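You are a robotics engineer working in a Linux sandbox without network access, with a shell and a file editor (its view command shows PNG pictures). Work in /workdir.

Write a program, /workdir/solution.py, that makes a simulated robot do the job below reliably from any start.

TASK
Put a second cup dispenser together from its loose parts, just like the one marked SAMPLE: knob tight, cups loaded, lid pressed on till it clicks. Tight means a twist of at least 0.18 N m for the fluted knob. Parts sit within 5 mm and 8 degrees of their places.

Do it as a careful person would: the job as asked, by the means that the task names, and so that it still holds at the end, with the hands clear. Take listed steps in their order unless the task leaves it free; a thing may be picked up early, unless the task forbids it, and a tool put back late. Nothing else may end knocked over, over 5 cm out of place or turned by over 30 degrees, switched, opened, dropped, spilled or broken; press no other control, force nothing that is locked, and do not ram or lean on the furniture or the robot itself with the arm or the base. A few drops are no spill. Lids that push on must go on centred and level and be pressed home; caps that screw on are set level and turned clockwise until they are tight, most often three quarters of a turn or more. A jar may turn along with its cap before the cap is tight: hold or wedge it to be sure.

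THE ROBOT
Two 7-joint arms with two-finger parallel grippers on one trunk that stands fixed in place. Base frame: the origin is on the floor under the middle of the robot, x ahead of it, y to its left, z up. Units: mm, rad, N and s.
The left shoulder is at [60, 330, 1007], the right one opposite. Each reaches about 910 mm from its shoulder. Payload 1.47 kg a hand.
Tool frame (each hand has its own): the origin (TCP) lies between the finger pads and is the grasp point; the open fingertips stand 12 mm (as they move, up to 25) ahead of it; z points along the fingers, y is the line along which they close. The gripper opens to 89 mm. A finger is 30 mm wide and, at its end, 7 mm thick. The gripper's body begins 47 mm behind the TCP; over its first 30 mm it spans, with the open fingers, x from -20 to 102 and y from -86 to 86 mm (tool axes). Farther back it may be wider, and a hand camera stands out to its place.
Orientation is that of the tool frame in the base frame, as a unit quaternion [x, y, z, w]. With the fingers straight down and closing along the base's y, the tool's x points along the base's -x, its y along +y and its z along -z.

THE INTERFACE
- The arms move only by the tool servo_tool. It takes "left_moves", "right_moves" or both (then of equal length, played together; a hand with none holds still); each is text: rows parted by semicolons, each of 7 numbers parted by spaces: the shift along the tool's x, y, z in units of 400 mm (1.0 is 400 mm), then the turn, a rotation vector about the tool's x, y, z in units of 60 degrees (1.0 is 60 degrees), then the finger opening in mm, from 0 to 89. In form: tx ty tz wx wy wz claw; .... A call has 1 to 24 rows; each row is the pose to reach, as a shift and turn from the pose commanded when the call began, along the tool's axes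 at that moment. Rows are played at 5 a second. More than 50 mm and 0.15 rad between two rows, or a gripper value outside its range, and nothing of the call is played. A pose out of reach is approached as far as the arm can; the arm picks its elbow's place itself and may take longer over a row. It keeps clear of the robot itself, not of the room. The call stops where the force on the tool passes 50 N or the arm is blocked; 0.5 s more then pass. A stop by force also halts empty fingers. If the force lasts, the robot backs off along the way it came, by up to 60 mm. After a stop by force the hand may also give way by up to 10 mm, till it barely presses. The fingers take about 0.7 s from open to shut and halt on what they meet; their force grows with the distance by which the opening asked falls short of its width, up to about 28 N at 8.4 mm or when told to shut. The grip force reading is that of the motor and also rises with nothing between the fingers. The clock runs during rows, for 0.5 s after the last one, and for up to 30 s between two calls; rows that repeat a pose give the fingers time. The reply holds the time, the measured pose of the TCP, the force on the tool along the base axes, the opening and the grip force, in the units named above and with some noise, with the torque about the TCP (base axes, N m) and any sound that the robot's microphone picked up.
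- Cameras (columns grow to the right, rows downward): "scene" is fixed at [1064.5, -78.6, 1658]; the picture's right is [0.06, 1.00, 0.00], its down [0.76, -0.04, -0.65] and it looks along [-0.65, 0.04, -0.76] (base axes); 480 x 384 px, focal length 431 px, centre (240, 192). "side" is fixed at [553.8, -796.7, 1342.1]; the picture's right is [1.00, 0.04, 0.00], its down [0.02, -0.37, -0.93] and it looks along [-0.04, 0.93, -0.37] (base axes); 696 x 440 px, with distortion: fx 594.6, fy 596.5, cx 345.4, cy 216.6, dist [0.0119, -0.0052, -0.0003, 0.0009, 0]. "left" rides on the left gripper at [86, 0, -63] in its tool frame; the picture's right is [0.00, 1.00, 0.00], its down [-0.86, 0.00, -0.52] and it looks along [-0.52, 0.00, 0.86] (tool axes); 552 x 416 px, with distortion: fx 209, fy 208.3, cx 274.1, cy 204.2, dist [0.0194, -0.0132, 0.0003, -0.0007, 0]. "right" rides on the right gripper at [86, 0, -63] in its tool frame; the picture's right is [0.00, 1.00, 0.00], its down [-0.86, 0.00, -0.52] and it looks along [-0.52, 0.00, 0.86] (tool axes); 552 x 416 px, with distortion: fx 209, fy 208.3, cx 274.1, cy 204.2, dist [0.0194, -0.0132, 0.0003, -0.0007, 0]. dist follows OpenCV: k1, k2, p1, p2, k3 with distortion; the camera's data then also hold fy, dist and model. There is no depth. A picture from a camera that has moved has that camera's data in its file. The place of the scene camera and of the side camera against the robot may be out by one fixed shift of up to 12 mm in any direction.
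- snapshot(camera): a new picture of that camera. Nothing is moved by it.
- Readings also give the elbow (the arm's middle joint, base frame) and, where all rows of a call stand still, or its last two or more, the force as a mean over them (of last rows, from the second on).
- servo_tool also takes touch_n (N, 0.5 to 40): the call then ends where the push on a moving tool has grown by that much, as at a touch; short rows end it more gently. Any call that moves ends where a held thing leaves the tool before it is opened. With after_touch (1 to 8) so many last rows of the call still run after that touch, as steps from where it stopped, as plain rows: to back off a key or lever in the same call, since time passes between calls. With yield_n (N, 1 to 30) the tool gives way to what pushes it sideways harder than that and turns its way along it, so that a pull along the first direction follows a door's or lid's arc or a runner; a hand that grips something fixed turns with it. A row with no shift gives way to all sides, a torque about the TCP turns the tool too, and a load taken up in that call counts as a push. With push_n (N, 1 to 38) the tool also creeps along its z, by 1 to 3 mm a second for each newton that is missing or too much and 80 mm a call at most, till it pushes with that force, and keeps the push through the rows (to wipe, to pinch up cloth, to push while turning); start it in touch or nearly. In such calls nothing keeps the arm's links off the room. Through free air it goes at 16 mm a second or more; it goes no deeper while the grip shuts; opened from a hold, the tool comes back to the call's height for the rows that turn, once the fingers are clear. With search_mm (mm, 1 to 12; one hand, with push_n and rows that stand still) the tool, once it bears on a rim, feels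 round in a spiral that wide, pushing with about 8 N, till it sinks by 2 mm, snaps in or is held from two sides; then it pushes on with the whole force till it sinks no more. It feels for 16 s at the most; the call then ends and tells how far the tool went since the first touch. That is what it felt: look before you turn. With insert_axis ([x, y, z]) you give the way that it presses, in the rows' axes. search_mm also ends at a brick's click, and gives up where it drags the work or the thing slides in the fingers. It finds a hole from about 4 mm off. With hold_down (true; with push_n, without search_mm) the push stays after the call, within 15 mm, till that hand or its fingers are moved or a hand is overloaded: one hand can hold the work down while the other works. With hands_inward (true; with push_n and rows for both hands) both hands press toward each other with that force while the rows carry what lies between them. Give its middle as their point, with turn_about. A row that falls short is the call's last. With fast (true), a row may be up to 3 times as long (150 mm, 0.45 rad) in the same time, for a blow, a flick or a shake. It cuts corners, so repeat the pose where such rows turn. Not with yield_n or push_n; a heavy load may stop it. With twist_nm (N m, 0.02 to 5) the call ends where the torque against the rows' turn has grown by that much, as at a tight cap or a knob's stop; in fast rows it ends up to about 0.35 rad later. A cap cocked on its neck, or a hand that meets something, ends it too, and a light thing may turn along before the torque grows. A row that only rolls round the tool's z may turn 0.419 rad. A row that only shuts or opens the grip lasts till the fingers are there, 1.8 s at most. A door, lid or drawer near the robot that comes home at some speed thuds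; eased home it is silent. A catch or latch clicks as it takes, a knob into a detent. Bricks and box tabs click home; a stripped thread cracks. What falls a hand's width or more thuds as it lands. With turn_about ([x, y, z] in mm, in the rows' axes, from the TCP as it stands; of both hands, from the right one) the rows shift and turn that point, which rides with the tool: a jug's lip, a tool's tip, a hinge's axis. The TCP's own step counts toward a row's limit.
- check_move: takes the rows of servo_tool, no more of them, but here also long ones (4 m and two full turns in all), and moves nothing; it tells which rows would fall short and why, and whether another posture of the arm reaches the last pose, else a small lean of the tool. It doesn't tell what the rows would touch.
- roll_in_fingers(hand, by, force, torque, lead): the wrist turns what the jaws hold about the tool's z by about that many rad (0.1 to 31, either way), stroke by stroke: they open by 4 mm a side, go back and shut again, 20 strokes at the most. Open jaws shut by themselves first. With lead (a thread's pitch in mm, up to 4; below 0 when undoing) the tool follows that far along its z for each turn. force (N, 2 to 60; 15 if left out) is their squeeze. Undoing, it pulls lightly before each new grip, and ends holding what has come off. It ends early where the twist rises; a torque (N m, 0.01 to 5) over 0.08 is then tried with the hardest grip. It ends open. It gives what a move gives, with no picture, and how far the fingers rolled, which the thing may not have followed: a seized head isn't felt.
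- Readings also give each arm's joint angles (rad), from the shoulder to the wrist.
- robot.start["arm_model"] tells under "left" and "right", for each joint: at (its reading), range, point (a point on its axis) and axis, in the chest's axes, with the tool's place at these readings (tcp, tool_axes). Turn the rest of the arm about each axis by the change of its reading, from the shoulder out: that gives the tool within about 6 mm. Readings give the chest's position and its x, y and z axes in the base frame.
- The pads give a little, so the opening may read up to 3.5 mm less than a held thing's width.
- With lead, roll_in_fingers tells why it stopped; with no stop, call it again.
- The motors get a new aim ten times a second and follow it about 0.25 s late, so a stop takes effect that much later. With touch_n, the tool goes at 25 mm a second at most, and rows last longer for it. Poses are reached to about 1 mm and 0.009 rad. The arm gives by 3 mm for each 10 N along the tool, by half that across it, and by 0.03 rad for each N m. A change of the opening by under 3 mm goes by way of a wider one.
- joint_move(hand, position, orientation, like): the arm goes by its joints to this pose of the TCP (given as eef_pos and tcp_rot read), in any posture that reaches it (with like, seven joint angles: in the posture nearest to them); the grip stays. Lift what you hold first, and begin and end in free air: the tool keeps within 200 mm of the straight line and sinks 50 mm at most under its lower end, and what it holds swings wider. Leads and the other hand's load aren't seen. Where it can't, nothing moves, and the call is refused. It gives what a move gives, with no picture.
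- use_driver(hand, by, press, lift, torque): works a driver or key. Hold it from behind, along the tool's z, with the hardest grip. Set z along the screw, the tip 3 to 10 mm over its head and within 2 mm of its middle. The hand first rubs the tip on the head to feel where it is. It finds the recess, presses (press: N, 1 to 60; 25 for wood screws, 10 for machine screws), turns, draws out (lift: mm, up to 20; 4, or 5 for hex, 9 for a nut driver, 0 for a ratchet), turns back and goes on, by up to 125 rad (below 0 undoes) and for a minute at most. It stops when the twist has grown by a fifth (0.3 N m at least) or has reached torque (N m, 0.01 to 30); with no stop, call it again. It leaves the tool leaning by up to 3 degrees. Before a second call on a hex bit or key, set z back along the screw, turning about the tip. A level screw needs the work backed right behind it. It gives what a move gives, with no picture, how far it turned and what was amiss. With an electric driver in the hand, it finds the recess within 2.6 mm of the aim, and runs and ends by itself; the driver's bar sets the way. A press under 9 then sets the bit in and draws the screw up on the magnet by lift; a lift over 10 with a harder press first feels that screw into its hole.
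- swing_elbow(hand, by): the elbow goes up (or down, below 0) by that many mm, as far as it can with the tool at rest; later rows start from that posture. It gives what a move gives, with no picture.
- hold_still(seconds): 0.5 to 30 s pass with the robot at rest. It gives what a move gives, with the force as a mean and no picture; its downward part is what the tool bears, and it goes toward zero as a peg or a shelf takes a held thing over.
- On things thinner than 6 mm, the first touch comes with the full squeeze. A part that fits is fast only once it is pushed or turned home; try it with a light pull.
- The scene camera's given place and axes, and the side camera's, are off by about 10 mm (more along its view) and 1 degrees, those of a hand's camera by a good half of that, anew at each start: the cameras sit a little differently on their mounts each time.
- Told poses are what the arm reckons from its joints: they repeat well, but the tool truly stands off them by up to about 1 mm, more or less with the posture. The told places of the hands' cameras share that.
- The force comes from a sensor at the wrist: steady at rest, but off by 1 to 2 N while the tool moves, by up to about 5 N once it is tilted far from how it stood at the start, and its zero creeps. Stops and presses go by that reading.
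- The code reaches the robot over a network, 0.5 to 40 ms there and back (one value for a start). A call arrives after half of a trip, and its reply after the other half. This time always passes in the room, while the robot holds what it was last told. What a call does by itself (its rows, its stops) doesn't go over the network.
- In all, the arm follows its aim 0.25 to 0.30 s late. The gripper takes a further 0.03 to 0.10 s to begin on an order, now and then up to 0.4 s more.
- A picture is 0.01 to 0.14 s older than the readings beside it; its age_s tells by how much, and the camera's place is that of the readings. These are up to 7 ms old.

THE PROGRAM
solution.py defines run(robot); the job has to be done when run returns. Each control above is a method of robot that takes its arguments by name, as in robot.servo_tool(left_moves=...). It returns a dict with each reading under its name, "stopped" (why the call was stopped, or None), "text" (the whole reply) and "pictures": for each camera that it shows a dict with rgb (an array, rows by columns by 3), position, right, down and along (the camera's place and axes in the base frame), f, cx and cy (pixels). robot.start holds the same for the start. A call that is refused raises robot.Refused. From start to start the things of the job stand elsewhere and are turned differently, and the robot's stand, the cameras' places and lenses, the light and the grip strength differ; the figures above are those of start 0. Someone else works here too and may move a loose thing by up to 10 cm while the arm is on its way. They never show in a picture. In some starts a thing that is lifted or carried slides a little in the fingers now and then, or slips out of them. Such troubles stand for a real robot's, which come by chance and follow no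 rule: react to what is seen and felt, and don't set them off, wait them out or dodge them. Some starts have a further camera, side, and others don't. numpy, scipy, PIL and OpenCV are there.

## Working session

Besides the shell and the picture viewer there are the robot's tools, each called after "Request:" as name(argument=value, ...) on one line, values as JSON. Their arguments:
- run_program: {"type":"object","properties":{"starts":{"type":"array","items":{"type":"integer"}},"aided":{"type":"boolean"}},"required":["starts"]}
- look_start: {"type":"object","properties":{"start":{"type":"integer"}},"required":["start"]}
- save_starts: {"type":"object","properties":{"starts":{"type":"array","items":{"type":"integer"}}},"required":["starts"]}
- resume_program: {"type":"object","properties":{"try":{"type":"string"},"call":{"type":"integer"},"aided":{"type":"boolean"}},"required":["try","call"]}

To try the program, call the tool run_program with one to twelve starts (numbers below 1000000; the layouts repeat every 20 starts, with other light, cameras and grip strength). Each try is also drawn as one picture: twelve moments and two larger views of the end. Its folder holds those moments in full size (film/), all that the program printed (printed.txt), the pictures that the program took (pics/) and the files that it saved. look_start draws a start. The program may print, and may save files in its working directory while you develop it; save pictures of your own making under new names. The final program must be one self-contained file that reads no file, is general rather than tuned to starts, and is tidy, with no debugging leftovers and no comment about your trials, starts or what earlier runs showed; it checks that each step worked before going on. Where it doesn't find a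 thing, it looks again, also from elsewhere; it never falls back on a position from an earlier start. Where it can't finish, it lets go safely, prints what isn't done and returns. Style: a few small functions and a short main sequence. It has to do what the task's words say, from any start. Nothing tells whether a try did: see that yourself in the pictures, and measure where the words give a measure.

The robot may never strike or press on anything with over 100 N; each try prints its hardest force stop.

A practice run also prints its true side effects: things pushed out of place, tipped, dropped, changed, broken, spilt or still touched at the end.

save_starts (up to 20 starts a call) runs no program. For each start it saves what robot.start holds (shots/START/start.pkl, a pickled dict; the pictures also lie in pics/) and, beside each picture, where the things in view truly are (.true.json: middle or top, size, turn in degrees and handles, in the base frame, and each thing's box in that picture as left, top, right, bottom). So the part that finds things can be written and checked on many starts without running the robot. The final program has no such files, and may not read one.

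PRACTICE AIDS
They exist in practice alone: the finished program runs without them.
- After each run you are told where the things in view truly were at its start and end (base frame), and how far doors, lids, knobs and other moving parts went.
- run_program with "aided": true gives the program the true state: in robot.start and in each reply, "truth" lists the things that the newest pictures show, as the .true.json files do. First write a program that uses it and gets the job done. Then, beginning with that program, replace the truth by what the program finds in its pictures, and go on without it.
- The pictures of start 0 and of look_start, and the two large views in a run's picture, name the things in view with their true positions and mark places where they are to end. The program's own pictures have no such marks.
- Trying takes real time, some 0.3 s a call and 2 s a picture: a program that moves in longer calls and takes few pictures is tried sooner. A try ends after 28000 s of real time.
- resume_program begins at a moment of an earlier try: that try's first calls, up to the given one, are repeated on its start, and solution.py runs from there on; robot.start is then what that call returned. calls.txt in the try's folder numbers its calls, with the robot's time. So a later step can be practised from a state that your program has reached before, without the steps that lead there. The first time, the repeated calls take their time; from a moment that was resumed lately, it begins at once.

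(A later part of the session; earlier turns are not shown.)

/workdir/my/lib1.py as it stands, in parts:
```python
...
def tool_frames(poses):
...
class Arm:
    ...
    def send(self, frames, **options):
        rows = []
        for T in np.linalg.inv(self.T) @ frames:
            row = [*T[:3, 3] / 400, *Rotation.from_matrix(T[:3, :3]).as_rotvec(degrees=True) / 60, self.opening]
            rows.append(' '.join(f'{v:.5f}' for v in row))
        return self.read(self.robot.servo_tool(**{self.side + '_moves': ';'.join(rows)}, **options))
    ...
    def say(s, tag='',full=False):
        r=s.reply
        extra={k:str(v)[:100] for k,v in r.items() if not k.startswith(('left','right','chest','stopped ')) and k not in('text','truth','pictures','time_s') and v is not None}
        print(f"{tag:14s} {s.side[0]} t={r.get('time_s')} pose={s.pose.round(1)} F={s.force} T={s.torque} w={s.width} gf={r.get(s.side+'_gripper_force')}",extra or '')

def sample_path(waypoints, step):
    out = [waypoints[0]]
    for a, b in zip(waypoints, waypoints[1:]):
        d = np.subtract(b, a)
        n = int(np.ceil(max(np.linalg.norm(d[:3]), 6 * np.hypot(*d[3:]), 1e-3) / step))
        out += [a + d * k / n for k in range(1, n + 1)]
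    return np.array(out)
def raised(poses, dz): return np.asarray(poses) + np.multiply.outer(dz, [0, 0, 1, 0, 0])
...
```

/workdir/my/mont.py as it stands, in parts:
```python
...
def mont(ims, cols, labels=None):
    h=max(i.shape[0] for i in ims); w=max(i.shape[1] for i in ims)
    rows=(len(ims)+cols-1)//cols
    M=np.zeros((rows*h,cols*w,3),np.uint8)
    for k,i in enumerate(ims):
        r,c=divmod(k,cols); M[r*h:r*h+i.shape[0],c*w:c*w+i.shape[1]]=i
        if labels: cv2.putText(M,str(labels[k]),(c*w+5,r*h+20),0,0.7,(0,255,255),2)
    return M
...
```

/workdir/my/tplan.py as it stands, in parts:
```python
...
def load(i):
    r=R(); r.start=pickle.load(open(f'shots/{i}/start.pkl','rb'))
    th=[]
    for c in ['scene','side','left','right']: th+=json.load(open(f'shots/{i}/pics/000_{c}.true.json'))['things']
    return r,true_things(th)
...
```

```bash
cd /workdir; cut -c1-170 runs/009_start14/printed.txt | head -60
```

```text
87.6 [ 0.4 -0.4  0.2] [0.05 0.05 0.26] 26.4   base [400.0, 40.0, 930.0] -90.0 0 |  knob [448.0, 40.0, 1075.0] 22.0 0
84.6 [ 0.2 -0.5 -0.2] [0.04 0.04 0.28] 26.4   base [400.0, 40.0, 930.0] -90.0 0 |  knob [448.0, 40.0, 1075.0] 19.0 0
81.8 [ 0.2 -0.8  0. ] [0.05 0.07 0.3 ] 26.4   base [400.0, 40.0, 930.0] -90.0 0 |  knob [448.0, 40.0, 1075.0] 16.0 0
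78.5 [-0.4 -0.9  0. ] [0.04 0.05 0.25] 26.4   base [399.0, 42.0, 930.0] -92.0 0 |  knob [447.0, 40.0, 1075.0] 13.0 0
75.4 [-1.7 -0.9  0. ] [0.03 0.08 0.21] 26.4   base [399.0, 44.0, 930.0] -95.0 0 |  knob [447.0, 40.0, 1075.0] 10.0 0
72.4 [-1.6  0.3 -0.2] [0.09 0.11 0.19] 26.4   base [399.0, 46.0, 930.0] -98.0 0 |  knob [447.0, 40.0, 1075.0] 7.0 0
69.6 [-0.1 -0.9  0. ] [0.07 0.08 0.29] 26.4   base [400.0, 48.0, 930.0] -100.0 0 |  knob [447.0, 39.0, 1075.0] 4.0 0
66.8 [-1.7 -1.  -0.1] [0.05 0.1  0.23] 26.4   base [400.0, 50.0, 930.0] -103.0 0 |  knob [447.0, 39.0, 1075.0] 1.0 0
63.6 [-1.8  0.1  0. ] [0.06 0.07 0.18] 26.4   base [400.0, 53.0, 930.0] -106.0 0 |  knob [446.0, 40.0, 1076.0] -2.0 0
60.3 [-2.   0.9  0. ] [0.13 0.14 0.13] 26.4   base [400.0, 56.0, 931.0] -109.0 0 |  knob [446.0, 40.0, 1075.0] -5.0 0
57.8 [-1.9  0.7  0. ] [0.17 0.17 0.21] 26.4   base [401.0, 58.0, 930.0] -111.0 0 |  knob [446.0, 40.0, 1075.0] -8.0 0
54.6 [-0.3 -0.6  0. ] [0.04 0.04 0.3 ] 26.4   base [403.0, 59.0, 930.0] -114.0 0 |  knob [447.0, 40.0, 1075.0] -11.0 0
51.5 [-2.  -0.4  0. ] [0.04 0.06 0.23] 26.4   base [403.0, 61.0, 930.0] -117.0 0 |  knob [446.0, 40.0, 1075.0] -14.0 0
48.5 [-2.4  0.4 -0.1] [0.18 0.2  0.21] 26.4   base [404.0, 65.0, 930.0] -120.0 0 |  knob [446.0, 41.0, 1075.0] -17.0 0
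45.5 [-2.5  0.5  0. ] [0.19 0.17 0.21] 26.4   base [405.0, 67.0, 930.0] -123.0 0 |  knob [446.0, 41.0, 1076.0] -20.0 0
42.4 [-2.7  0.9 -0.1] [0.21 0.19 0.22] 26.4   base [406.0, 69.0, 930.0] -125.0 0 |  knob [446.0, 41.0, 1076.0] -23.0 0
39.3 [0.1 0.4 0. ] [ 0.03 -0.04  0.11] 26.4   base [409.0, 70.0, 930.0] -129.0 0 |  knob [447.0, 40.0, 1076.0] -26.0 0
36.6 [-2.1  0.6  0. ] [0.09 0.08 0.23] 26.4   base [410.0, 72.0, 931.0] -131.0 0 |  knob [446.0, 41.0, 1075.0] -29.0 0
33.4 [-1.2  0.  -0.1] [0.07 0.04 0.19] 26.4   base [412.0, 74.0, 930.0] -134.0 0 |  knob [446.0, 41.0, 1076.0] -32.0 0
30.5 [-2.   0.7 -0.1] [0.07 0.08 0.22] 26.4   base [413.0, 76.0, 931.0] -136.0 0 |  knob [446.0, 41.0, 1076.0] -35.0 0
27.4 [-1.4  1.1  0. ] [0.05 0.06 0.17] 26.4   base [415.0, 77.0, 931.0] -140.0 0 |  knob [447.0, 41.0, 1076.0] -38.0 0
24.6 [-1.3  0.7 -0.1] [0.07 0.03 0.17] 26.4   base [416.0, 79.0, 930.0] -142.0 0 |  knob [446.0, 41.0, 1076.0] -41.0 0
21.3 [-0.6  0.5 -0.1] [0.03 0.06 0.13] 26.4   base [419.0, 81.0, 930.0] -146.0 0 |  knob [447.0, 41.0, 1076.0] -44.0 0
18.5 [-1.9  0.9  0. ] [0.08 0.06 0.22] 26.4   base [421.0, 82.0, 931.0] -148.0 0 |  knob [446.0, 41.0, 1076.0] -47.0 0
15.5 [-1.6  1.  -0.1] [0.06 0.06 0.22] 26.4   base [422.0, 83.0, 931.0] -151.0 0 |  knob [446.0, 41.0, 1075.0] -50.0 0
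open  base [422.0, 83.0, 930.0] -151.0 0 | acket [423.0, 82.0, 1055.0] -151.0 0 |  knob [446.0, 42.0, 1075.0] -50.0 0
87.1 [-1.8  1.   0. ] [0.09 0.06 0.15] 28.3   base [424.0, 86.0, 931.0] -154.0 0 |  knob [446.0, 43.0, 1076.0] -52.0 0
84.4 [-2.1  1.5  0. ] [0.1  0.12 0.16] 28.3   base [426.0, 88.0, 931.0] -156.0 0 |  knob [447.0, 43.0, 1076.0] -55.0 1
81.3 [-1.1  2.   0. ] [0.12 0.   0.2 ] 28.3   base [428.0, 90.0, 931.0] -159.0 1 |  knob [447.0, 43.0, 1076.0] -58.0 1
78.3 [-2.4  1.  -0.2] [0.05 0.12 0.27] 28.3   base [428.0, 90.0, 931.0] -159.0 0 |  knob [447.0, 44.0, 1076.0] -58.0 1
75.3 [-1.9  1.3  0. ] [0.04 0.05 0.2 ] 28.3   base [428.0, 90.0, 931.0] -159.0 0 |  knob [447.0, 44.0, 1076.0] -58.0 1
72.4 [-2.7  1.3  0. ] [0.05 0.1  0.19] 28.3   base [428.0, 90.0, 931.0] -159.0 0 |  knob [447.0, 45.0, 1076.0] -58.0 1
69.2 [-2.9  1.2  0.2] [0.04 0.09 0.16] 27.9   base [428.0, 90.0, 931.0] -158.0 0 |  knob [448.0, 45.0, 1076.0] -58.0 1
66.0 [-3.5 -0.2  1.3] [0.08 0.22 0.12] 27.9   base [428.0, 90.0, 931.0] -158.0 0 |  knob [448.0, 45.0, 1076.0] -58.0 1
63.2 [-2.9 -0.2 -0.1] [0.07 0.21 0.08] 27.6   base [428.0, 90.0, 931.0] -158.0 0 |  knob [448.0, 45.0, 1076.0] -58.0 1
59.8 [-3.4 -0.1  1.4] [0.07 0.24 0.02] 27.2   base [428.0, 90.0, 931.0] -158.0 0 |  knob [448.0, 45.0, 1076.0] -58.0 1
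56.9 [-3.  -0.3  1.3] [0.11 0.13 0.05] 26.4   base [428.0, 89.0, 931.0] -158.0 1 |  knob [449.0, 45.0, 1076.0] -57.0 1
54.5 [-3.4  1.  -0.3] [0.15 0.21 0.36] 26.4   base [428.0, 90.0, 931.0] -158.0 1 |  knob [448.0, 45.0, 1076.0] -58.0 1
51.8 [-3.4  0.7  1.1] [0.08 0.06 0.44] 26.4   base [428.0, 90.0, 931.0] -158.0 1 |  knob [449.0, 46.0, 1076.0] -59.0 1
49.0 [-3.4  0.8  1.2] [0.04 0.05 0.48] 26.4   base [428.0, 90.0, 931.0] -158.0 1 |  knob [448.0, 46.0, 1076.0] -62.0 1
45.8 [-3.7  1.   1.4] [0.1  0.07 0.45] 26.8   base [428.0, 90.0, 931.0] -158.0 1 |  knob [448.0, 45.0, 1076.0] -63.0 1
43.0 [-3.5  1.1  1.1] [0.06 0.06 0.44] 27.2   base [428.0, 90.0, 931.0] -158.0 1 |  knob [448.0, 45.0, 1076.0] -64.0 1
39.5 [-3.  1.  0.] [0.18 0.16 0.39] 27.6   base [428.0, 90.0, 931.0] -158.0 1 |  knob [448.0, 45.0, 1076.0] -64.0 1
36.4 [-3.1  1.2  0. ] [0.11 0.07 0.36] 27.9   base [428.0, 90.0, 931.0] -158.0 1 |  knob [448.0, 44.0, 1076.0] -64.0 1
33.6 [-3.   0.9  0.1] [0.12 0.09 0.34] 27.9   base [428.0, 90.0, 931.0] -158.0 1 |  knob [447.0, 44.0, 1076.0] -65.0 1
30.6 [-2.8  1.6  0.1] [0.15 0.14 0.32] 27.9   base [428.0, 90.0, 931.0] -158.0 1 |  knob [447.0, 44.0, 1076.0] -65.0 1
27.8 [-2.6  1.2 -0.1] [0.12 0.13 0.3 ] 28.3   base [428.0, 90.0, 931.0] -158.0 1 |  knob [447.0, 43.0, 1076.0] -65.0 1
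24.2 [-1.3  1.9  0. ] [0.14 0.08 0.25] 28.3   base [428.0, 89.0, 931.0] -158.0 1 |  knob [447.0, 43.0, 1076.0] -65.0 1
21.4 [-2.4  1.6 -0.2] [0.17 0.12 0.24] 28.3   base [428.0, 89.0, 931.0] -158.0 1 |  knob [447.0, 43.0, 1076.0] -65.0 1
18.5 [-1.9  1.7 -0.1] [0.16 0.15 0.2 ] 27.9   base [428.0, 89.0, 931.0] -158.0 1 |  knob [447.0, 43.0, 1076.0] -65.0 1
15.2 [-1.3  2.  -0.1] [0.16 0.11 0.15] 27.9   base [428.0, 89.0, 931.0] -158.0 1 |  knob [447.0, 42.0, 1076.0] -65.0 1
open  base [428.0, 90.0, 930.0] -158.0 0 | acket [429.0, 88.0, 1055.0] -159.0 0 |  knob [446.0, 45.0, 1075.0] -65.0 0
```

```bash
cd /workdir; cat my/mont.py; python3 -c "
import cv2,sys
sys.path.insert(0,'my')
from mont import *
ims=[cv2.resize(cv2.imread(f'shots/{i}/pics/000_{c}.png')[20:300,60:500],None,fx=2,fy=2,interpolation=cv2.INTER_CUBIC) for i in (0,4,9) for c in('left','right')]
cv2.imwrite('my/a.png',mont(ims,2))
"
```

```text
import cv2, numpy as np, sys
def mont(ims, cols, labels=None):
    h=max(i.shape[0] for i in ims); w=max(i.shape[1] for i in ims)
    rows=(len(ims)+cols-1)//cols
    M=np.zeros((rows*h,cols*w,3),np.uint8)
    for k,i in enumerate(ims):
        r,c=divmod(k,cols); M[r*h:r*h+i.shape[0],c*w:c*w+i.shape[1]]=i
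        if labels: cv2.putText(M,str(labels[k]),(c*w+5,r*h+20),0,0.7,(0,255,255),2)
    return M
def crop(im,cx,cy,r,size=480,gain=True):
    M=np.array([[size/(2*r),0,size/2-cx*size/(2*r)],[0,size/(2*r),size/2-cy*size/(2*r)]])
    o=cv2.warpAffine(im,M,(size,size),flags=cv2.INTER_CUBIC)
    if gain: o=np.clip(255*(o/max(1,np.percentile(o,99)))**0.8,0,255).astype(np.uint8)
    return o
```

View /workdir/my/a.png

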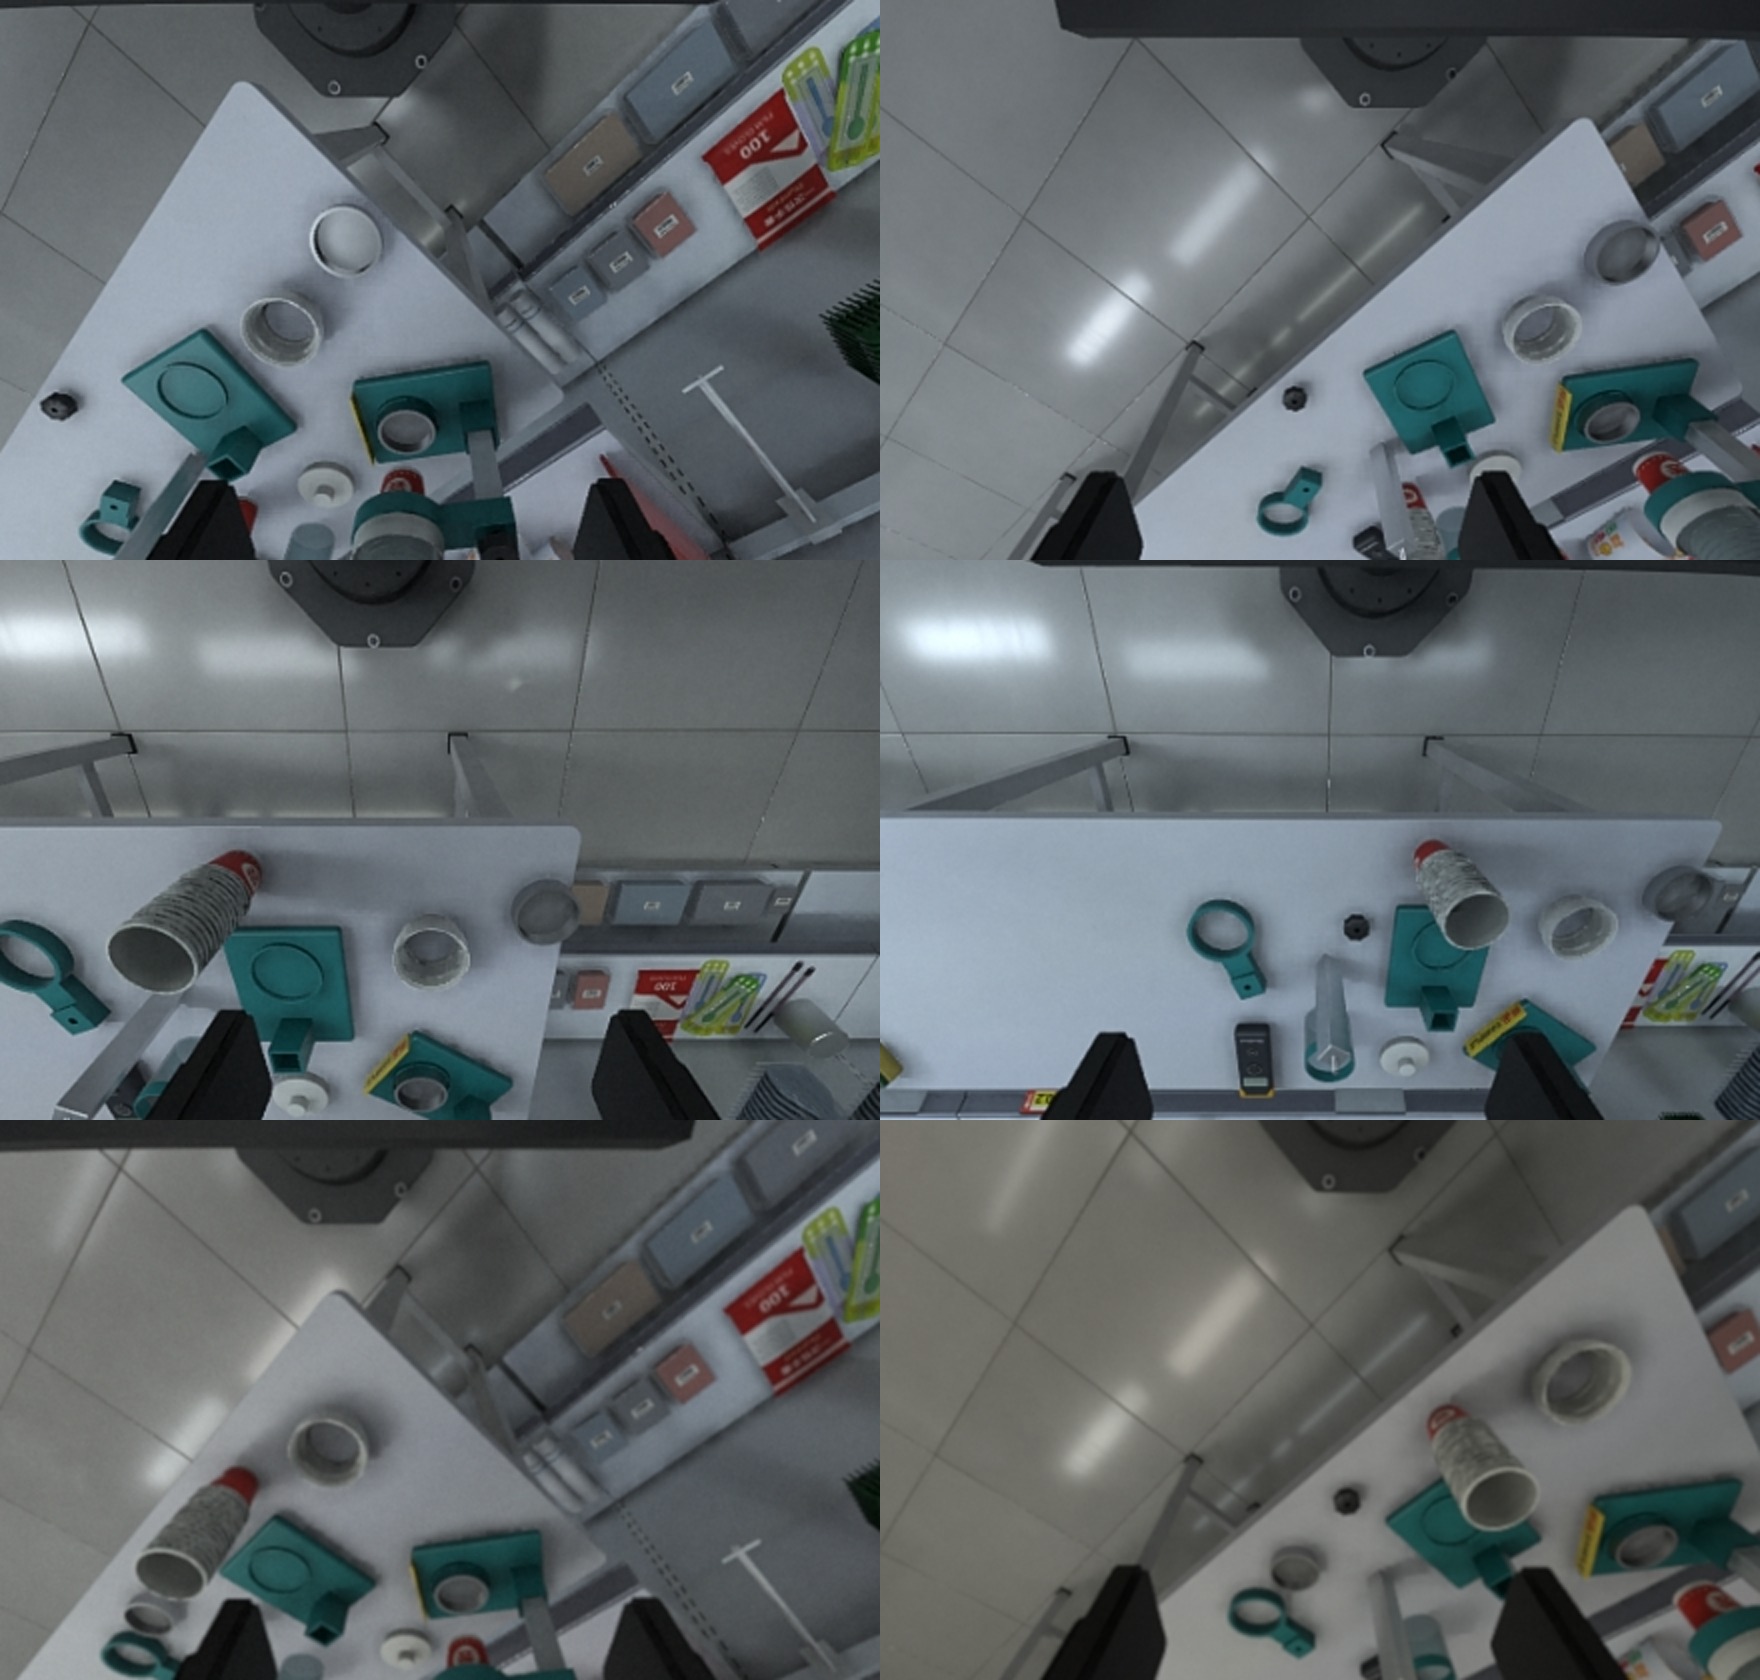

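```bash
cd /workdir; cat my/tplan.py; python3 -c "
import pickle,json,numpy as np
for i in range(20):
    s=pickle.load(open(f'shots/{i}/start.pkl','rb'))
    T={t['name']:t for t in json.load(open(f'shots/{i}/pics/000_left.true.json'))['things']}
    sc=T.get('pocket scanner',{})
    print(i,np.round(s['left_eef_pos']),np.round(s['right_eef_pos']),np.round(s['left_tcp_rot'],2),np.round(s['right_tcp_rot'],2),s['left_grip_width'],sc.get('centre'),sc.get('size'),list(s['pictures']))
print(s['pictures']['left'].keys(), sorted({t['name'] for i in range(20) for t in json.load(open(f'shots/{i}/pics/000_left.true.json'))['things']}))
"
```

```text
import sys,json,time; sys.path.insert(0,'my')
from lib1 import *
class R: pass
def load(i):
    r=R(); r.start=pickle.load(open(f'shots/{i}/start.pkl','rb'))
    th=[]
    for c in ['scene','side','left','right']: th+=json.load(open(f'shots/{i}/pics/000_{c}.true.json'))['things']
    return r,true_things(th)
if __name__=='__main__':
    r,things=load(14); arms=[Arm(r,'left'),Arm(r,'right')]
    L=pickle.load(open('runs/004_start14/log.pkl','rb'))
    e=[]
    for l in L[4:]:
        a=arms[l['cam']=='right']; a.T=frame(l['p']); a.T[:3,:3]=l['R']; q,ok=a.solve(a.pose[None])
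        d=np.linalg.norm(a.arm_spheres(q)[0]-a.arm_spheres(l['q'][None])[0],axis=2)[0]; e.append((int(d[1]),int(d[5]),int(d[-1]),bool(ok[0])))
    print(e)
    for i in map(int,sys.argv[1:]):
        r,things=load(i); arms=[Arm(r,'left'),Arm(r,'right')]; t0=time.time(); print('start',i)
        for n in JOB:
            plan(arms,n,things); things[n]=seat(n,things)
        print(time.time()-t0)
0 [ 359.  157. 1200.] [ 334. -203. 1243.] [0. 1. 0. 0.] [0. 1. 0. 0.] 88.8 None None ['scene', 'right', 'left', 'side']
1 [ 347.  182. 1216.] [ 357. -162. 1209.] [0. 1. 0. 0.] [0. 1. 0. 0.] 88.8 None None ['scene', 'right', 'left', 'side']
2 [ 367.  135. 1178.] [ 352. -171. 1217.] [0. 1. 0. 0.] [ 0.  1.  0. -0.] 88.9 None None ['scene', 'right', 'left', 'side']
3 [ 358.  158. 1234.] [ 362. -147. 1217.] [ 0.  1.  0. -0.] [-0.  1.  0.  0.] 88.8 None None ['scene', 'right', 'left', 'side']
4 [ 372.  125. 1167.] [ 358. -158. 1244.] [-0.  1.  0.  0.] [0. 1. 0. 0.] 88.9 None None ['scene', 'right', 'left', 'side']
5 [ 375.  110. 1165.] [ 343. -189. 1185.] [-0.  1.  0.  0.] [0. 1. 0. 0.] 88.9 None None ['scene', 'right', 'left', 'side']
6 [ 364.  144. 1168.] [ 376. -108. 1233.] [0. 1. 0. 0.] [-0.  1. -0.  0.] 88.8 None None ['scene', 'right', 'left', 'side']
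7 [ 362.  150. 1248.] [ 363. -148. 1216.] [0. 1. 0. 0.] [0. 1. 0. 0.] 88.9 None None ['scene', 'right', 'left', 'side']
8 [ 371.  124. 1169.] [ 338. -198. 1172.] [-0.  1.  0.  0.] [-0.  1.  0.  0.] 89.0 None None ['scene', 'right', 'left', 'side']
9 [ 330.  211. 1199.] [ 379.  -99. 1206.] [0. 1. 0. 0.] [ 0.  1.  0. -0.] 88.9 None None ['scene', 'right', 'left', 'side']
10 [ 346.  182. 1196.] [ 351. -172. 1210.] [ 0.  1. -0.  0.] [-0.  1. -0.  0.] 88.8 None None ['scene', 'right', 'left', 'side']
11 [ 384.   78. 1152.] [ 323. -221. 1156.] [0. 1. 0. 0.] [0. 1. 0. 0.] 88.8 [666.0, -280.0, 912.0] [48.0, 127.0, 24.0] ['scene', 'right', 'left', 'side']
12 [ 346.  184. 1150.] [ 373. -117. 1152.] [-0.  1. -0.  0.] [-0.  1.  0.  0.] 88.8 None None ['scene', 'right', 'left', 'side']
13 [ 380.   97. 1181.] [ 353. -169. 1188.] [-0.  1.  0.  0.] [-0.  1.  0.  0.] 88.7 None None ['scene', 'right', 'left', 'side']
14 [ 359.  157. 1233.] [ 362. -150. 1145.] [0. 1. 0. 0.] [0. 1. 0. 0.] 88.8 [566.0, -180.0, 912.0] [48.0, 127.0, 24.0] ['scene', 'right', 'left', 'side']
15 [ 364.  143. 1247.] [ 348. -181. 1210.] [0. 1. 0. 0.] [0. 1. 0. 0.] 88.8 None None ['scene', 'right', 'left', 'side']
16 [ 347.  182. 1236.] [ 376. -109. 1198.] [0. 1. 0. 0.] [0. 1. 0. 0.] 88.7 None None ['scene', 'right', 'left', 'side']
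17 [ 376.  108. 1238.] [ 349. -178. 1206.] [0. 1. 0. 0.] [-0.  1.  0.  0.] 88.8 None None ['scene', 'right', 'left', 'side']
18 [ 375.  114. 1167.] [ 435. -232. 1172.] [0. 1. 0. 0.] [0. 1. 0. 0.] 88.7 [716.0, -230.0, 912.0] [48.0, 127.0, 24.0] ['scene', 'right', 'left', 'side']
19 [ 313.   69. 1238.] [ 342. -190. 1231.] [-0.  1.  0.  0.] [-0.  1.  0.  0.] 88.9 None None ['scene', 'right', 'left', 'side']
dict_keys(['position', 'right', 'down', 'along', 'f', 'cx', 'cy', 'fy', 'dist', 'model', 'age_s', 'rgb']) ['blank ticket holder', 'clear tube', 'coin print paper cup', 'collar', 'cup stack', 'dispenser base', 'dispenser lid', 'drip dish', 'flat gift bag', 'fluted knob', 'gift bag cord', 'orange print paper cup', 'pocket scanner', 'ring bracket', 'sample cup dispenser', 'scan key', 'scanner power key', 'square column']
```

```bash
cd /workdir; cat > my/e6.py <<'EOF'
LOG=[]
def run(robot):
    arms=[Arm(robot,'left'),Arm(robot,'right')]
    truth=robot.start.get('truth')
    for arm in arms:
        LOG.append(dict(tag='start',cam=arm.side,pic=robot.start['pictures'][arm.side],T=arm.T,width=arm.width,truth=truth))
    for arm in arms:
        s=arm.sign; here=arm.pose; h=180+90*s
        here[3]=180
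        for k,path in enumerate(([raised(here,max(0,1240-here[2])),[420,s*200,1250,h,20]],[[450,s*170,1250,180+180*s,20]])):
            start=here if k==0 else last
            pts=sample_path([np.array(start,float)]+[np.array(p,float) for p in path],48)[1:]; pts=np.r_[pts,pts[-1:]]
            arm.send(tool_frames(pts)); last=path[-1]; arm.say()
            pic=robot.snapshot(camera=arm.side)['pictures'][arm.side]
            LOG.append(dict(tag=f'v{k}',cam=arm.side,pic=pic,T=arm.T,width=arm.width,truth=truth))
    pickle.dump(LOG,open('log.pkl','wb'))
EOF
cat my/lib1.py my/e6.py > solution.py
```

```text
(no output)
```

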